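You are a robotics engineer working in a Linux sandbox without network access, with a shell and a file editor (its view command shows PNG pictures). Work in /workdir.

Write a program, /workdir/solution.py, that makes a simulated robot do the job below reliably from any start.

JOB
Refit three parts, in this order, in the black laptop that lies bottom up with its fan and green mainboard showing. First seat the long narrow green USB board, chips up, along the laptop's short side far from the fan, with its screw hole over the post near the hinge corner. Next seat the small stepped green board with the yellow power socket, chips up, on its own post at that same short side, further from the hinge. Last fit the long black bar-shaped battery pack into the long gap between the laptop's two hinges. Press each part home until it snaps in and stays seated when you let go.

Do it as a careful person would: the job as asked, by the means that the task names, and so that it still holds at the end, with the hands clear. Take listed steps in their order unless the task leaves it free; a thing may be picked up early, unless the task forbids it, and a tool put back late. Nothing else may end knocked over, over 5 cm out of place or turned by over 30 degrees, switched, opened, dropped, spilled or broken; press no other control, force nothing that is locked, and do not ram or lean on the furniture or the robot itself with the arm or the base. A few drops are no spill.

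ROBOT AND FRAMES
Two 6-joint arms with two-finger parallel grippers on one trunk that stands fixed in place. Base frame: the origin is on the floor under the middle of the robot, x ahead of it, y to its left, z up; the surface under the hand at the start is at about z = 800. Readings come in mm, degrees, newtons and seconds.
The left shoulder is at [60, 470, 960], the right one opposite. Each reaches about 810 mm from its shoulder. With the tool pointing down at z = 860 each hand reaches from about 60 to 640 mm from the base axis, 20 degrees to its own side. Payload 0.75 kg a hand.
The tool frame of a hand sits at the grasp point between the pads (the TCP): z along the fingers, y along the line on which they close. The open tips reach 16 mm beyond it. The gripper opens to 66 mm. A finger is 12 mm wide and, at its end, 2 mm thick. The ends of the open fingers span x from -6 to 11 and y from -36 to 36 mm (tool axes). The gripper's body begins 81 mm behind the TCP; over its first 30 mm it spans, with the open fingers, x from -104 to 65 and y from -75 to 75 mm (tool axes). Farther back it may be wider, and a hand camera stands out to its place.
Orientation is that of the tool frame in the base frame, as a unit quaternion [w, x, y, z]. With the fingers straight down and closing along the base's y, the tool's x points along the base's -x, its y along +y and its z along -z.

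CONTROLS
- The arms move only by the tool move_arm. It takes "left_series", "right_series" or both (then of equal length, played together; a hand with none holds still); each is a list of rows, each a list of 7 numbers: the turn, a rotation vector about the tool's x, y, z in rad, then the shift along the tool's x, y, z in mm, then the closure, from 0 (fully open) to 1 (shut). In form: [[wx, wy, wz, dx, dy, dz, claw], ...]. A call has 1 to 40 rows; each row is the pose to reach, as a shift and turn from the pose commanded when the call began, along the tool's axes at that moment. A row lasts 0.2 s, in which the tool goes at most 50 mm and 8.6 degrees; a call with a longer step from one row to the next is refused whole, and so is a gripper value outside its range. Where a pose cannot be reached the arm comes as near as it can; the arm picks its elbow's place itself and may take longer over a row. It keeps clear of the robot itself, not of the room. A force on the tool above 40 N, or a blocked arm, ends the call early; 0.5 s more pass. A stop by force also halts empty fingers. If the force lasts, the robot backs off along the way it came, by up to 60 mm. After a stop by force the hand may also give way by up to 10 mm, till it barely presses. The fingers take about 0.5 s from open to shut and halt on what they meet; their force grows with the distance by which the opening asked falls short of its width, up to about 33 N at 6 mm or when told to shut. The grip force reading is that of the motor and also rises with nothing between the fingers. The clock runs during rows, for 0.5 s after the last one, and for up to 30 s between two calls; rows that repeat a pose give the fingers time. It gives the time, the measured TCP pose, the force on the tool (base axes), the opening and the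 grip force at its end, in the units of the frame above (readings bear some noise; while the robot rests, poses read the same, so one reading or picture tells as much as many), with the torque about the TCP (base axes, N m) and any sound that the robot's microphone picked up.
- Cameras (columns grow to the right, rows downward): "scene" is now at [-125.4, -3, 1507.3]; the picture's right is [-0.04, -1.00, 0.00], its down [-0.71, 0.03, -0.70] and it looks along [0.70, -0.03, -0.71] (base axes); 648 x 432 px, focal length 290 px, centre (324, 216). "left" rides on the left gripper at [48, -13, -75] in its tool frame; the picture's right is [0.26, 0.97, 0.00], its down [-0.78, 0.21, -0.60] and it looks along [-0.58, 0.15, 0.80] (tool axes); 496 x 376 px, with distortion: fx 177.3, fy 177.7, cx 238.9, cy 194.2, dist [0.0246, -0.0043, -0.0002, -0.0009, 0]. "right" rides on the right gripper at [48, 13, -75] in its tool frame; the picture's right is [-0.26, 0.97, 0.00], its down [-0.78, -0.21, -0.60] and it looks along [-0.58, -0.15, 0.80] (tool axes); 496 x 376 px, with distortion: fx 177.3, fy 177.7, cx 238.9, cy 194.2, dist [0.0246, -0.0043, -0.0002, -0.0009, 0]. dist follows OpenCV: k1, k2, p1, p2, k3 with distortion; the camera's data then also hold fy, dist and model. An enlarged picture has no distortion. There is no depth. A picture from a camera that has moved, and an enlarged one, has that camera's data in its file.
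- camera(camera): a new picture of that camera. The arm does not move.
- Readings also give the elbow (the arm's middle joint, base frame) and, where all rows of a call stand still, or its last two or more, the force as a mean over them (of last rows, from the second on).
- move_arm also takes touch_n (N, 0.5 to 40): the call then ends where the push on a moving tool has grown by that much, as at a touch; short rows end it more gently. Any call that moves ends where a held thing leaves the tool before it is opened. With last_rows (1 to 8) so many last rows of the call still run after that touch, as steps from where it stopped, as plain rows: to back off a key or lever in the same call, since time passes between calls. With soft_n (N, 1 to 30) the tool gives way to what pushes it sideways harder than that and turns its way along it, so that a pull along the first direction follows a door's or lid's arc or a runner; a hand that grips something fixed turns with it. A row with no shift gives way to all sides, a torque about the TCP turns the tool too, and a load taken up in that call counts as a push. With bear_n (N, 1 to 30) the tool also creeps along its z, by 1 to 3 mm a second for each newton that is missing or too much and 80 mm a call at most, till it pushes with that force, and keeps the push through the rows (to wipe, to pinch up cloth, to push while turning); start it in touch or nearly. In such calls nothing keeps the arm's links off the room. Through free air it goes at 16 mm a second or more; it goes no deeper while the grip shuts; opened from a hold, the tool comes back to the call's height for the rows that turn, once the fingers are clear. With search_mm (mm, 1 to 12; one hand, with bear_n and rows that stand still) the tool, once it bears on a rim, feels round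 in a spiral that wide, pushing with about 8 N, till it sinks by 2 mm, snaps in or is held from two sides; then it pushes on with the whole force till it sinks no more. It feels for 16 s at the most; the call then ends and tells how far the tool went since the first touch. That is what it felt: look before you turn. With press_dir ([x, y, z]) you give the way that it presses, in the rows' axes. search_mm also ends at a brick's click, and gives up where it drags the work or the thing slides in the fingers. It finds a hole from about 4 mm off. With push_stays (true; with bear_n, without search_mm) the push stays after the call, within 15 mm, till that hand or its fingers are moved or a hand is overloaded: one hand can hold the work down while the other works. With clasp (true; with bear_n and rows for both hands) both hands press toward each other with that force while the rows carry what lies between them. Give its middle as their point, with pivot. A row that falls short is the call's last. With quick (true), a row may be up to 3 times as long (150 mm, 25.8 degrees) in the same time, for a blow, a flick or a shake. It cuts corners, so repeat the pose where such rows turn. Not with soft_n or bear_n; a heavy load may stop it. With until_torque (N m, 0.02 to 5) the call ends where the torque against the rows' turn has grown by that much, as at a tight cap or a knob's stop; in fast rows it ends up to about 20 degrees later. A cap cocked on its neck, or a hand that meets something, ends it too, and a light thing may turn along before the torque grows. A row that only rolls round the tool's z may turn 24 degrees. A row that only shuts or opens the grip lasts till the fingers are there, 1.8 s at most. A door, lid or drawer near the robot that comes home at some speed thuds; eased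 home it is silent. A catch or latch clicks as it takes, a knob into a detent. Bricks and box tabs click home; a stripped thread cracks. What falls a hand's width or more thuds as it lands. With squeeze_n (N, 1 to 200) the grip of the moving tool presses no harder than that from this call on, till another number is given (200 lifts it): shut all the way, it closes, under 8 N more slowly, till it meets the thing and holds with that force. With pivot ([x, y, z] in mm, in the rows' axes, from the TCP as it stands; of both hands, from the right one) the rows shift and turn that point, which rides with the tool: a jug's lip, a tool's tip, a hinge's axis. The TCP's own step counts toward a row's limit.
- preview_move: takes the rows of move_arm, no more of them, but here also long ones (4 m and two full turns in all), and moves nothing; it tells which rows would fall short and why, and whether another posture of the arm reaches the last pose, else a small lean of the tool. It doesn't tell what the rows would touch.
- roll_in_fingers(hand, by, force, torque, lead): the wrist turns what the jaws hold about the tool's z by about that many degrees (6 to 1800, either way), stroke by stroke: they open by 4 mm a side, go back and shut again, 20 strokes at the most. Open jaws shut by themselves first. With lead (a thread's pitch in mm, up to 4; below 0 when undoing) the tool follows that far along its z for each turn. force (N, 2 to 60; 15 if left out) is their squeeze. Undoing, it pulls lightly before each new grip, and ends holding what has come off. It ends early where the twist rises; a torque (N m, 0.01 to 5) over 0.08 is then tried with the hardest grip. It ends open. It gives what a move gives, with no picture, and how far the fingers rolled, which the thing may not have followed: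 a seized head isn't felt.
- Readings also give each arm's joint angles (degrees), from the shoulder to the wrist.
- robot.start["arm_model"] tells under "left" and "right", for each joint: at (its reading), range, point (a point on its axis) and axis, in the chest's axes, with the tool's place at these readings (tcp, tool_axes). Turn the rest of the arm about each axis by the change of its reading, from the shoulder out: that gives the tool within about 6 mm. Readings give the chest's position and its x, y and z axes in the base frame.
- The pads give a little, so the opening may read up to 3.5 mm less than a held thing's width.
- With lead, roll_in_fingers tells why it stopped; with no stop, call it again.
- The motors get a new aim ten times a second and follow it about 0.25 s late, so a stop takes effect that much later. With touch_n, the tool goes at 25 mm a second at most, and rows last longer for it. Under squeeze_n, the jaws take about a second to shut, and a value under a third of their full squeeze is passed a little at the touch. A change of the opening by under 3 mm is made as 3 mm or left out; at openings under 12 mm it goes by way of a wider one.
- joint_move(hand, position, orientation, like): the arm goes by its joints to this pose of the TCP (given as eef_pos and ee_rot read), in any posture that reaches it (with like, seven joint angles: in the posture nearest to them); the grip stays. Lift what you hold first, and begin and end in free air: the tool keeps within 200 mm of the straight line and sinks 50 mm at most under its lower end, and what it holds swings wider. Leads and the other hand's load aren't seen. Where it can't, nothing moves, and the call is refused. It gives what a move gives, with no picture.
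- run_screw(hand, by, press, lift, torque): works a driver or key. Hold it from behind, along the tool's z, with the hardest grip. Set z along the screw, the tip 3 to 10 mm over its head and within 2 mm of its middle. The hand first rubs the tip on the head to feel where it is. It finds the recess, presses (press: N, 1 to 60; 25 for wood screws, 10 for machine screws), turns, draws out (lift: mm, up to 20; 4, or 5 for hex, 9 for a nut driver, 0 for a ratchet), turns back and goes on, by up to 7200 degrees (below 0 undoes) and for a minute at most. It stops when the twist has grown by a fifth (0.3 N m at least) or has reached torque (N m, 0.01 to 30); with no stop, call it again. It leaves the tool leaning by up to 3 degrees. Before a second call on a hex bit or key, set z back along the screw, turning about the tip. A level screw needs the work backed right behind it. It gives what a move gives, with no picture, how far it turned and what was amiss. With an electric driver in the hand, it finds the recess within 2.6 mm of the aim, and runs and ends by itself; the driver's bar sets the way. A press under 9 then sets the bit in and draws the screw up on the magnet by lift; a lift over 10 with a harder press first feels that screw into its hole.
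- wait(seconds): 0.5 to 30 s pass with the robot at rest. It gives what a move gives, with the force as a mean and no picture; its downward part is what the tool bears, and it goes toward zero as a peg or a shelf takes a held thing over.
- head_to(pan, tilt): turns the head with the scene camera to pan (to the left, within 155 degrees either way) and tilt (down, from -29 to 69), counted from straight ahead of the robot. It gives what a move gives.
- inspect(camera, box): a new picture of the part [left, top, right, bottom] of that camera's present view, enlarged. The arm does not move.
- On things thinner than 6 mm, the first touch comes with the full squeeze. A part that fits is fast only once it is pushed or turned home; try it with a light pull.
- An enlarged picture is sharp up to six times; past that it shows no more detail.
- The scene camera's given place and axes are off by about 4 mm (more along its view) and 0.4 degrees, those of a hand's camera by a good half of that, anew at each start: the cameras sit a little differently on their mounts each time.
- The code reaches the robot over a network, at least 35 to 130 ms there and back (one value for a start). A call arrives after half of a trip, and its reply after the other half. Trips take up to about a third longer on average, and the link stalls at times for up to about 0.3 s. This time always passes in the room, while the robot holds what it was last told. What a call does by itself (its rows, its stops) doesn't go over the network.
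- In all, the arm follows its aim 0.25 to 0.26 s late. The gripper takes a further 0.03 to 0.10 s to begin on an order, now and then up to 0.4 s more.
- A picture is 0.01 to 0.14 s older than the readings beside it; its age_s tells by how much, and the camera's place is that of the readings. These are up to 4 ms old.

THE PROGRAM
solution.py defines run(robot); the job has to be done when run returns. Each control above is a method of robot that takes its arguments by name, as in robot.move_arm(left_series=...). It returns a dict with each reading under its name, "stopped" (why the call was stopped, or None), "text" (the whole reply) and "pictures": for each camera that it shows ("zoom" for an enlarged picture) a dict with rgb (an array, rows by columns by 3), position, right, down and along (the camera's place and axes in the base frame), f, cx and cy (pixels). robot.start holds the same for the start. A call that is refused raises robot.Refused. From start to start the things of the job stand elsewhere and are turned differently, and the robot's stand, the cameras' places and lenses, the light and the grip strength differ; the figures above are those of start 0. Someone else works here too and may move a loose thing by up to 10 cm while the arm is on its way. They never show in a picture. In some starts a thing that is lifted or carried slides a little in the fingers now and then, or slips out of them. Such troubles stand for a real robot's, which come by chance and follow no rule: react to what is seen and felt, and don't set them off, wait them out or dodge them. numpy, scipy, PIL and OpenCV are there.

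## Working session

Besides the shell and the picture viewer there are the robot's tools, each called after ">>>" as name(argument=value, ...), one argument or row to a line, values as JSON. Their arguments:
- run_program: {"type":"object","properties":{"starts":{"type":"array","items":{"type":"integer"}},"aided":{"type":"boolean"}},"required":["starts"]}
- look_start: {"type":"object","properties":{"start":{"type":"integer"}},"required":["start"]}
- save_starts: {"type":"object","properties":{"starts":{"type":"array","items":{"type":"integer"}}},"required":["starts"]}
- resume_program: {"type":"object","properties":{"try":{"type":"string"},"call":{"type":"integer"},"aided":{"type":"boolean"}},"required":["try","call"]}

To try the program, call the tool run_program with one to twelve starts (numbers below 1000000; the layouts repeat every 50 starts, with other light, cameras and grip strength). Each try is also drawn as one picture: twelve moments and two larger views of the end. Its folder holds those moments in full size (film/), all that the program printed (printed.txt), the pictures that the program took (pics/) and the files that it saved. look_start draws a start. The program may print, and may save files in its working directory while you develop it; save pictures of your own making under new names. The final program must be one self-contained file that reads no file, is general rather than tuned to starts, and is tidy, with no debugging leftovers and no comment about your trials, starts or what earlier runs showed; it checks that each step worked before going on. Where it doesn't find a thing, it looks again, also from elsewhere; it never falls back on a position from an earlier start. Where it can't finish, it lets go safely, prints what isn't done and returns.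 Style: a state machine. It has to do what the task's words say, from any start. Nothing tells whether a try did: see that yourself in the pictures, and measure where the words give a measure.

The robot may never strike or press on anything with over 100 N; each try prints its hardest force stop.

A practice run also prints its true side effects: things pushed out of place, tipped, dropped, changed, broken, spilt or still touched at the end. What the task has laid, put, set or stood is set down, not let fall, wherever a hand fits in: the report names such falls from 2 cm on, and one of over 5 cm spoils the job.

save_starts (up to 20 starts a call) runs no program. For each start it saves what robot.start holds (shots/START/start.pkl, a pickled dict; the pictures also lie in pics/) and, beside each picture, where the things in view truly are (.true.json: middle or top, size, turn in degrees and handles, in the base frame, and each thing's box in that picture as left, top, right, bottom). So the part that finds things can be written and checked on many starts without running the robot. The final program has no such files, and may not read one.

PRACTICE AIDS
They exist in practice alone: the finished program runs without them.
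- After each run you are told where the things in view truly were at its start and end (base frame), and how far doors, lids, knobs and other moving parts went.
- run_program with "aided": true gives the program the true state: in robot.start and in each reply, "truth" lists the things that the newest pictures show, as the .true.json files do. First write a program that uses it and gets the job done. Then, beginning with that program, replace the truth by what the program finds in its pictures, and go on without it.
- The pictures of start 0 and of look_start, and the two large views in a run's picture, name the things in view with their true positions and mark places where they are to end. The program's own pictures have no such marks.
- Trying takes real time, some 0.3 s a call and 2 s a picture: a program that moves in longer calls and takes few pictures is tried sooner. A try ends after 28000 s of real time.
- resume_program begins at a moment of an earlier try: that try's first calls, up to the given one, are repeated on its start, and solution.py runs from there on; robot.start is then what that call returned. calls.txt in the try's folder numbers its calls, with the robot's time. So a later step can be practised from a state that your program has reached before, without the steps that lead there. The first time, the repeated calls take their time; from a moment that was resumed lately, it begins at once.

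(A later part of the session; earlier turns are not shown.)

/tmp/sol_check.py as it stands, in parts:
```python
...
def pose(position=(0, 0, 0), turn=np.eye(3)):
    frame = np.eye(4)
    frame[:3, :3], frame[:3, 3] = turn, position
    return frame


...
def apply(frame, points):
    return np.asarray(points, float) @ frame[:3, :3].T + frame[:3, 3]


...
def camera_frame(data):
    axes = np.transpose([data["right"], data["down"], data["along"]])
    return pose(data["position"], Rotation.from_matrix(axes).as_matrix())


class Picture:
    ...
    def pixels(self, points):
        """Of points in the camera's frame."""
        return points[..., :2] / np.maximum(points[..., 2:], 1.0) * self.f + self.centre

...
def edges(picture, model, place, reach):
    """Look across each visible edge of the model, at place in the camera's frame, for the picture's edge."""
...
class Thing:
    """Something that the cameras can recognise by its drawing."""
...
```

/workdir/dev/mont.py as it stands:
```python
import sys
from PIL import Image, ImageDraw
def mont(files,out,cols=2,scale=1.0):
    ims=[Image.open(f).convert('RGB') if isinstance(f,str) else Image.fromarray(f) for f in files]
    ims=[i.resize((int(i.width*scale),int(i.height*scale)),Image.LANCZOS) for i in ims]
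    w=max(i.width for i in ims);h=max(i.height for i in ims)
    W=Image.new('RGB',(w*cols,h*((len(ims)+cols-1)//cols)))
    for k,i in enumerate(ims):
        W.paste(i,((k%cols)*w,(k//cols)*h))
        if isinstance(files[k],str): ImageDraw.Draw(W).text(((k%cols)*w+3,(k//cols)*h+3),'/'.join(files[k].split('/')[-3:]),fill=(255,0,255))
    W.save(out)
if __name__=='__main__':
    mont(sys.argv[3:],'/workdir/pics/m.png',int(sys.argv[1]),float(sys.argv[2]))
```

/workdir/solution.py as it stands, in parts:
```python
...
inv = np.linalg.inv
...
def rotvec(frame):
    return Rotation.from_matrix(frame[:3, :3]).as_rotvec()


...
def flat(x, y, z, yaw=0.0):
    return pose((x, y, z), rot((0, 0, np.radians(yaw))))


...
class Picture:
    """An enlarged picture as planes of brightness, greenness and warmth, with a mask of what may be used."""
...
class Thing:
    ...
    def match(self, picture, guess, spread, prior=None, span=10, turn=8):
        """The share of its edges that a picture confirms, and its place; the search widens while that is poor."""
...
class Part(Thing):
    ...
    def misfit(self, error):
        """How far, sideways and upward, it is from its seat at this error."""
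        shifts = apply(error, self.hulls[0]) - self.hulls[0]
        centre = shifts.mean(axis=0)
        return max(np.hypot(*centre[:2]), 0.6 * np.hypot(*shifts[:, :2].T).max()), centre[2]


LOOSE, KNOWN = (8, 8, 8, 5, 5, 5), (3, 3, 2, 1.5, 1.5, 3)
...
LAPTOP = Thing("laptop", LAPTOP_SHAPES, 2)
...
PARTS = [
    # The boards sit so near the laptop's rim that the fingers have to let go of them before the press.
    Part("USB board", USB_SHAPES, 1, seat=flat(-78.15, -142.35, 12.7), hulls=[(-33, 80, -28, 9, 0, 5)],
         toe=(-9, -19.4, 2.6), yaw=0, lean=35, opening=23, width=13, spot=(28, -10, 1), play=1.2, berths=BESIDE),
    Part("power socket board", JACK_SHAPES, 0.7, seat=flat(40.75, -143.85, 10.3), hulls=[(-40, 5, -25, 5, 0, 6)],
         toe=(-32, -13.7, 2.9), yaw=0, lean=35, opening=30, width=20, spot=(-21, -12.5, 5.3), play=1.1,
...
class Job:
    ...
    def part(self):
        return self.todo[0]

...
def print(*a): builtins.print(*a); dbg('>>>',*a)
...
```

```bash
cd /workdir && ./mk && cp solution.py /tmp/sol.py && cat > dev/pair.py <<'E'
import sys,json,numpy as np
from PIL import Image
sys.path.insert(0,'/tmp')
from sol import *
np.set_printoptions(suppress=True,precision=2,linewidth=200)
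def six(T): return np.r_[T[:3,3],np.degrees(rotvec(T))].round(2)
def load(d,n):
    f=f'/workdir/runs/{d}/pics/{int(n):03d}_zoom'
    j=json.load(open(f+'.json')); j['rgb']=np.array(Image.open(f+'.png').convert('RGB')); p=Picture(j); p.rgb=j['rgb']; return p
if __name__=='__main__':
    d=sys.argv[1]; lap=flat(float(sys.argv[2]),float(sys.argv[3]),800,float(sys.argv[4])+90); part=PARTS[1]
    for n in sys.argv[5:]:
        a,b=load(d,n),load(d,int(n)+1)
        s,L=LAPTOP.match(a,lap,LOOSE,span=45); t,P=part.match(b,L@part.seat,KNOWN)
        e=inv(L@part.seat)@P; print(n,'%.2f %.2f'%(s,t),six(e),part.misfit(e))
E
python3 dev/pair.py 066_start39 497 111 -65 221 224 239; python3 dev/pair.py 066_start32 501 135 -93 138 143 157;python3 dev/pair.py 066_start38 563 99 -86 132 135 149
```

```text
221 0.58 0.82 [ 0.07 -0.22  1.71 -0.11 -2.66 -0.52] (np.float64(0.3069506261423966), np.float64(0.9092706731761462))
224 0.57 0.83 [ 0.15 -0.09  1.83 -0.18 -2.95 -0.52] (np.float64(0.264801315507866), np.float64(0.9574725981062997))
239 0.56 0.82 [ 1.01 -2.17 -0.   -0.46 -0.17 -7.53] (np.float64(2.309231648673004), np.float64(0.016494698741504908))
138 0.56 0.76 [-0.1   1.03  1.81 -0.11 -2.05  3.15] (np.float64(1.1031509778786386), np.float64(1.2086562885520344))
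143 0.52 0.82 [ 0.04  1.1   1.6  -0.37 -1.64  3.3 ] (np.float64(1.2311583951265053), np.float64(1.1770557926975451))
157 0.51 0.75 [-0.65  1.08 -0.06 -0.66 -0.42  4.19] (np.float64(1.3139494642019895), np.float64(-0.05904866907410412))
132 0.58 0.82 [-0.23  1.14  1.99 -0.41 -2.37  2.89] (np.float64(1.050203745780648), np.float64(1.3484938797636832))
135 0.60 0.84 [-0.22  1.19  1.75 -0.25 -2.3   2.98] (np.float64(1.0957144509157573), np.float64(1.1000082672150975))
149 0.60 0.81 [-0.47  0.81  0.03 -0.57 -0.16  2.97] (np.float64(0.9082794375686111), np.float64(0.08766429701942778))
```

```bash
cd /workdir && cat dev/fitmodel.py | head -70; python3 - <<'E'
import pickle,numpy as np,glob
s=pickle.load(open(glob.glob('shots/*/start.pkl')[0],'rb'))
m=s['arm_model']['right']; print(m['range']); print(m['point']); print(m['axis']); print(m['tcp'],m['at'])
E
cat > dev/flipviews.py <<'E'
import sys; sys.path.insert(0,'/workdir/dev')
from pair import *
import glob,os
from mont import mont
P=np.array([520,-66,803.]); out=[]
for f in sorted(glob.glob('/workdir/runs/066_start33/pics/*_zoom.json')):
    n=int(os.path.basename(f)[:3])
    if n<157 or n>330: continue
    j=json.load(open(f)); c=camera_frame(j); q=apply(inv(c),P); u,v=q[:2]/q[2]*j['f']+(j['cx'],j['cy'])
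    if 30<u<466 and 30<v<346 and q[2]>0:
        s=j['f']/q[2]; print(n,round(s,2),np.round(j['position']))
        if s>1.6:
            im=np.array(Image.open(f[:-5]+'.png').convert('RGB')); h=int(38*s)
            out.append(cv2.resize(cv2.getRectSubPix(im,(2*h,2*h),(u,v)),(400,400),interpolation=cv2.INTER_CUBIC))
mont(out[:12],'/workdir/pics/m.png',4)
E
python3 dev/flipviews.py
```

```text
import sys; sys.path.insert(0,'/workdir/dev')
from vis import *
def fitmodel(shapes,spacing,obs,iters=(4,3,2.5,2,2),camsig=(.3,.15),verbose=True,faint=.1,lock=()):
    """obs: list of [Picture, place]; joint fit of shape numbers and places"""
    shapes=[list(s) for s in shapes]; orig=[np.array(s[2:],float) for s in shapes]; P0=[o[1].copy() for o in obs]
    off=np.cumsum([0]+[len(o) for o in orig]); n=off[-1]; N=n+6*len(obs)
    for reach in iters:
        m=Model(shapes,spacing); D=np.zeros((len(m.points),3,max(len(o) for o in orig)))
        for k,s in enumerate(shapes):
            idx=m.owner==k; D[idx,2,0]=1
            for a in range(len(s)-3):
                v=np.array(s[3:],float);v[a]+=1e-3
                D[idx,:2,a+1]=(trace(s[0],v,spacing,m.counts[k])[0]-m.points[idx,:2])/1e-3
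        H=np.zeros((N,N));g=np.zeros(N);stat=np.zeros((len(shapes),3))
        for i,(pic,M) in enumerate(obs):
            sl=slice(n+6*i,n+6*i+6); cs=camsig[i] if isinstance(camsig,list) else camsig
            st=1/np.r_[[cs[0]]*3,[np.radians(cs[1])]*3]**2*3
            piv=pose(m.centre);b=inv(M@piv)@P0[i]@piv;H[sl,sl]+=np.diag(st);g[sl]+=st*np.r_[b[:3,3],rotvec(b)]
            f=edges(pic,m,M,reach)
            if f is None: continue
            seen,t,ac,s=f;p=apply(M,m.points[seen]);miss=((t-pic.pixels(p))*ac).sum(1)
            pull=(np.c_[ac,-(ac*p[:,:2]).sum(1)/p[:,2]]*pic.f/p[:,2:])@M[:3,:3]
            tr=s**2/(s**2+faint**2);w=tr/(1+(miss/(reach/2.5))**2)**2
            J=np.zeros((len(seen),n+6));J[:,n:]=np.c_[pull,np.cross(m.points[seen]-m.centre,pull)]
            dj=np.einsum('ni,nia->na',pull,D[seen])
            for r,k in enumerate(m.owner[seen]): J[r,off[k]:off[k+1]]=dj[r,:len(orig[k])]
            ix=np.r_[np.arange(n),np.arange(sl.start,sl.stop)]
            H[np.ix_(ix,ix)]+=J.T*w@J;g[ix]+=J.T@(w*miss)
            np.add.at(stat,m.owner[seen],np.c_[np.ones(len(seen)),tr*(abs(miss)<1),w*miss**2])
        cur=np.concatenate([s[2:] for s in shapes]);k0=np.full(n,4.);k0[off[:-1]]=1.5
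        for k in lock:k0[off[k]:off[k+1]]=1e5
        H[:n,:n]+=np.diag(k0);g[:n]+=k0*(np.concatenate(orig)-cur)
        d=np.linalg.solve(H,g)
        for k,s in enumerate(shapes): s[2:]=list(cur[off[k]:off[k+1]]+d[off[k]:off[k+1]])
        for i,o in enumerate(obs):
            x=d[n+6*i:n+6*i+6];o[1]=o[1]@piv@pose(x[:3],rot(x[3:]))@inv(piv)
    if verbose:
        for s,t,o in zip(shapes,stat,orig): print(s[:2],[round(float(x),2) for x in s[2:]],'n',int(t[0]),'ok %.2f rms %.2f'%(t[1]/max(t[0],1),np.sqrt(t[2]/max(t[1],1))))
    return [tuple(s[:2])+tuple(round(float(x),2) for x in s[2:]) for s in shapes]
if __name__=='__main__':
    import recon,shapes0,pickle
    pics=[Picture(e['pic']) for e in recon.log];out={}
    for nm,F,sp,cs in [('LAPTOP',recon.TLAP,1.2,(.2,.1)),('USB',recon.TUSB,1.,(.3,.2)),('JACK',recon.TJACK,.7,(.6,.4))]:
        obs=[[p,inv(C)@F] for p,C in zip(pics,recon.CS)]
        m=Model(getattr(shapes0,nm),sp);obs=[o for o in obs if o[0].shows(o[0].pixels(apply(o[1],m.points))).mean()>(.1 if nm=='LAPTOP' else .5)]
        print(nm,len(obs));out[nm]=fitmodel(getattr(shapes0,nm),sp,obs,camsig=cs)
        print(np.round([refine(p,Model(out[nm],sp),M,M,[5,5,5,5,5,5]).share for p,M in obs],2))
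    pickle.dump(out,open('dev/shapes1.pkl','wb'))
[[-175.0, 175.0], [-104.0, 70.0], [0.0, 0.0], [2.0, 178.0], [-175.0, 175.0], [-105.0, 126.0], [-175.0, 175.0]]
[[60.0, -470.0, -48.1], [60.0, -470.0, 0.0], [60.0, -470.0, 0.0], [132.5, -341.8, 268.1], [229.9, -169.6, 297.2], [278.6, -83.5, 311.8], [277.8, -84.7, 207.1]]
[[0.0, 0.0, 1.0], [-0.8705, 0.4922, 0.0], [0.0, 0.0, 0.0], [-0.8705, 0.4922, 0.0], [0.4869, 0.8612, 0.1457], [-0.8706, 0.4921, 0.001], [-0.0077, -0.0115, -0.9999]]
[277.1, -85.7, 112.1] [60.52, 17.55, 0.0, 64.07, 0.06, 99.17, 60.46]
158 0.57 [-131.   16. 1501.]
160 1.42 [-131.   16. 1501.]
162 1.71 [-131.   16. 1501.]
164 0.86 [-131.   16. 1501.]
167 1.71 [-131.   16. 1501.]
168 1.71 [-131.   16. 1501.]
177 1.57 [417. -43. 986.]
186 1.5 [422.  38. 980.]
188 1.99 [422.  38. 980.]
197 1.98 [ 464. -226.  988.]
198 1.98 [ 464. -225.  988.]
199 1.97 [ 464. -225.  989.]
214 0.56 [-131.  -16. 1501.]
216 1.41 [-131.  -16. 1501.]
220 0.84 [-131.  -16. 1501.]
222 1.68 [-131.  -16. 1501.]
233 1.56 [416. -44. 986.]
242 1.38 [421.  38. 992.]
244 1.83 [422.  38. 992.]
268 0.56 [-129.   -0. 1501.]
270 1.39 [-129.   -0. 1501.]
273 1.68 [-129.   -0. 1501.]
274 0.84 [-129.   -0. 1501.]
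276 1.68 [-129.   -0. 1501.]
277 1.68 [-129.   -0. 1501.]
286 1.54 [414. -46. 988.]
295 1.38 [422.  38. 993.]
305 2.03 [ 462. -224.  986.]
306 2.02 [ 462. -224.  987.]
307 2.02 [ 462. -224.  987.]
321 0.57 [-131.   16. 1501.]
323 1.43 [-131.   16. 1501.]
325 1.71 [-131.   16. 1501.]
327 0.86 [-131.   16. 1501.]
329 1.71 [-131.   16. 1501.]
```

View /workdir/pics/m.png

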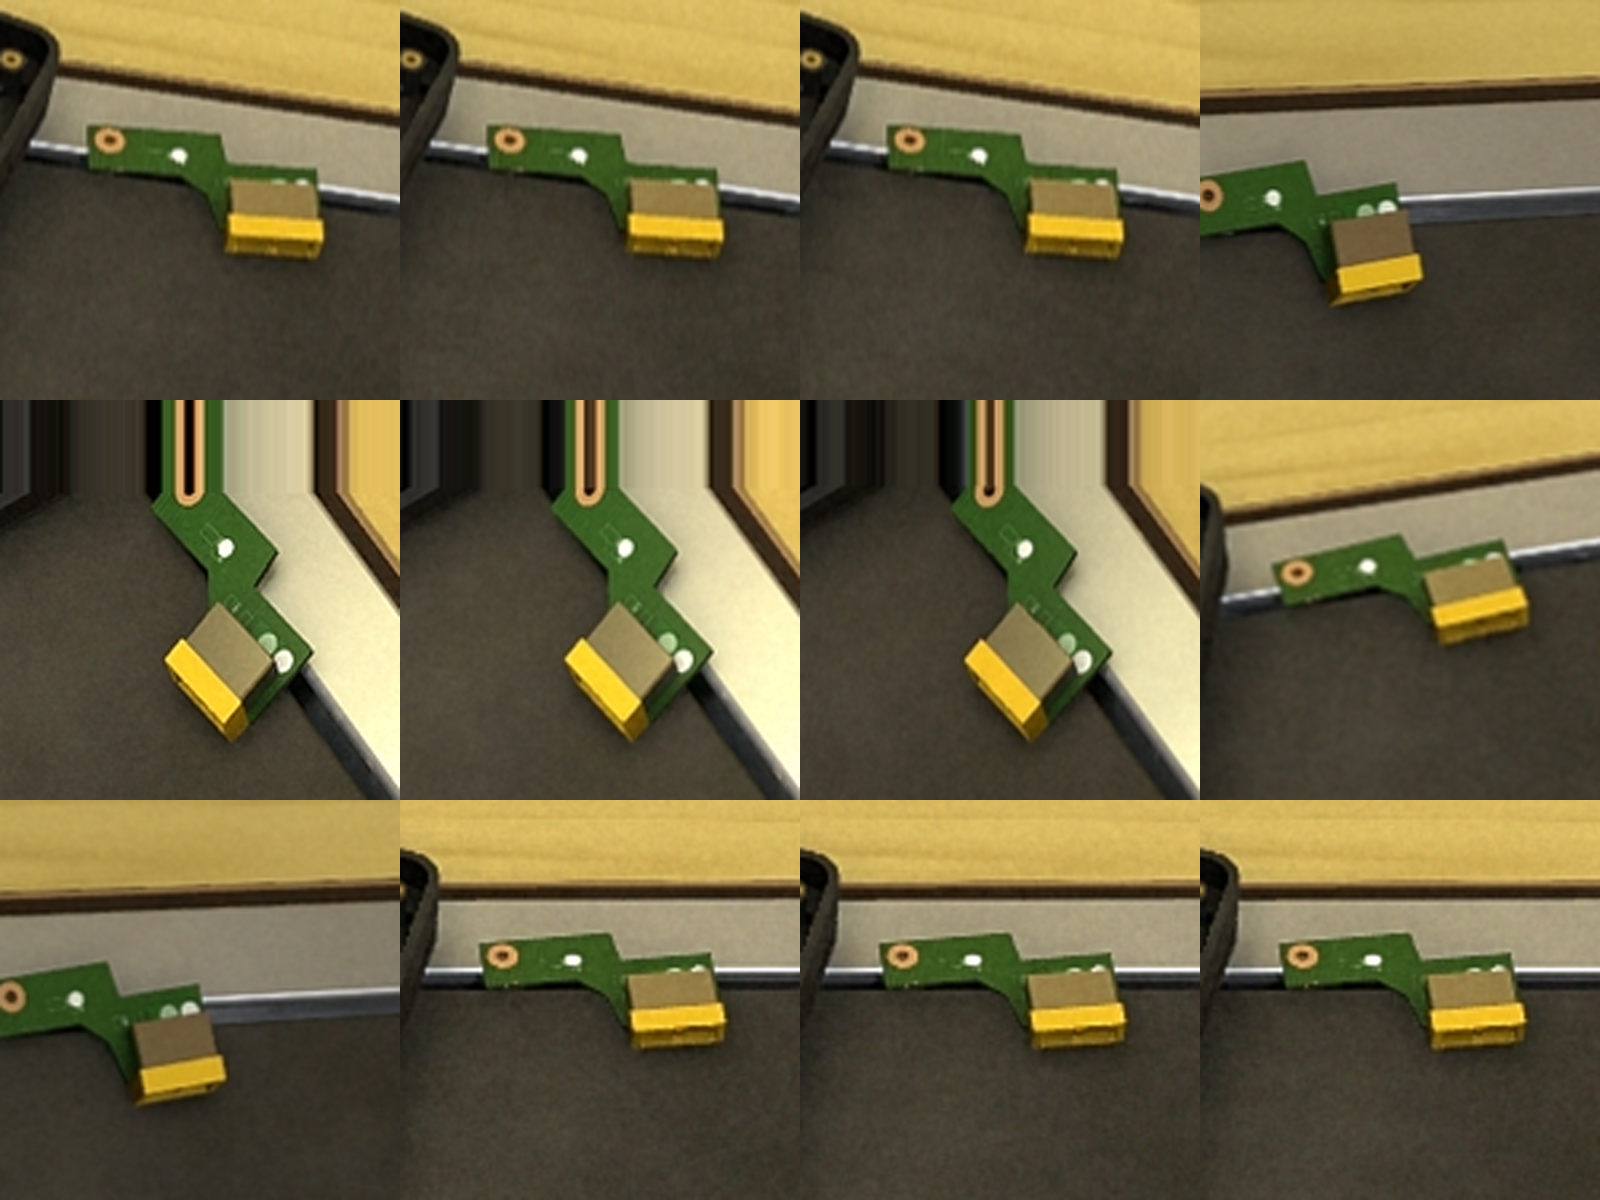

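```bash
cd /workdir && cat > dev/back.py <<'E'
import sys; sys.path.insert(0,'/workdir/dev')
from pair import *
import glob,os
from mont import mont
BACK=[
    ("disc", "light", 2.45, 0, 0, 2.85), ("disc", "dark", 2.45, 0, 0, 1.1), ("disc", "light", 2.4, -13.1, 2.5, 1.45),
    ("box", "warm", 6.6, -38.05, -20.9, 19.4, 24.1),
    ("path", "brown", 6.3, -37, 18.5, -37, 10.5, -22, 10.5, -22, 18.5),
    ("path", "green", 2.3, -38.95, 18.7, -39.05, 3.4, -22.05, 3.35, -21.1, -3.7, 4.05, -3.75, 4.05, 7, -13, 7,
     -18, 11.45, -19.8, 18.85),
]
def draw(picture, model, place, k=4):
    im = cv2.resize(picture.rgb, None, fx=k, fy=k, interpolation=cv2.INTER_CUBIC)
    pl=inv(picture.camera)@place
    seen, targets, across, strength = edges(picture, model, pl, 2)
    px = picture.pixels(apply(pl, model.points[seen])); miss = np.linalg.norm(targets - px, axis=1)
    for p, m, s in zip(px, miss, strength):
        u,v=np.round((p+.5)*k-.5).astype(int); im[max(v-1,0):v+1,max(u-1,0):u+1]=((0,255,255) if m<1 and s>.05 else (255,0,0))
    c=picture.pixels(apply(pl,model.centre))*k; h=int(32*picture.f/apply(pl,model.centre)[2]*k)
    return cv2.resize(cv2.getRectSubPix(im,(2*h,2*h),tuple(map(float,c))),(400,400),interpolation=cv2.INTER_AREA)
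if __name__=='__main__':
    T=Thing('back',BACK,.7); out=[]
    for n in (162,177,186,188,197,222,233,242,273,286,305,325):
        p=load('066_start33',n); g=flat(520,-66,800,96)@pose((17.5,-10,0))
        s,P=T.match(p,g,LOOSE,span=30); print(n,'%.2f'%s,six(P),'top %.2f'%PARTS[1].match(p,P,LOOSE)[0]); out.append(draw(p,T.model,P))
    mont(out,'/workdir/pics/m.png',4)
E
python3 dev/back.py
```

```text
162 0.86 [527.53 -47.98 804.65  -2.46  -2.22  96.36] top 0.29
177 0.89 [524.37 -41.7  801.49  -1.95  -2.34  96.96] top 0.27
186 0.88 [527.15 -32.56 790.46  -0.15   0.35  97.24] top 0.28
188 0.88 [527.19 -32.77 790.26   0.16  -0.01  97.43] top 0.27
197 0.90 [529.55 -50.72 802.75  -2.37  -3.41  96.1 ] top 0.21
222 0.88 [526.7  -48.1  804.46  -2.29  -2.08  96.28] top 0.30
233 0.88 [524.18 -41.85 801.2   -1.85  -2.54  97.03] top 0.27
242 0.87 [526.28 -32.74 790.77   0.26   0.18  97.35] top 0.30
273 0.88 [526.91 -48.02 804.82  -2.24  -2.26  96.38] top 0.29
286 0.89 [524.02 -41.75 801.42  -1.99  -2.16  96.93] top 0.28
305 0.87 [529.6  -50.71 802.69  -2.36  -3.52  96.23] top 0.22
325 0.87 [527.37 -47.95 804.84  -2.24  -2.32  96.38] top 0.30
```

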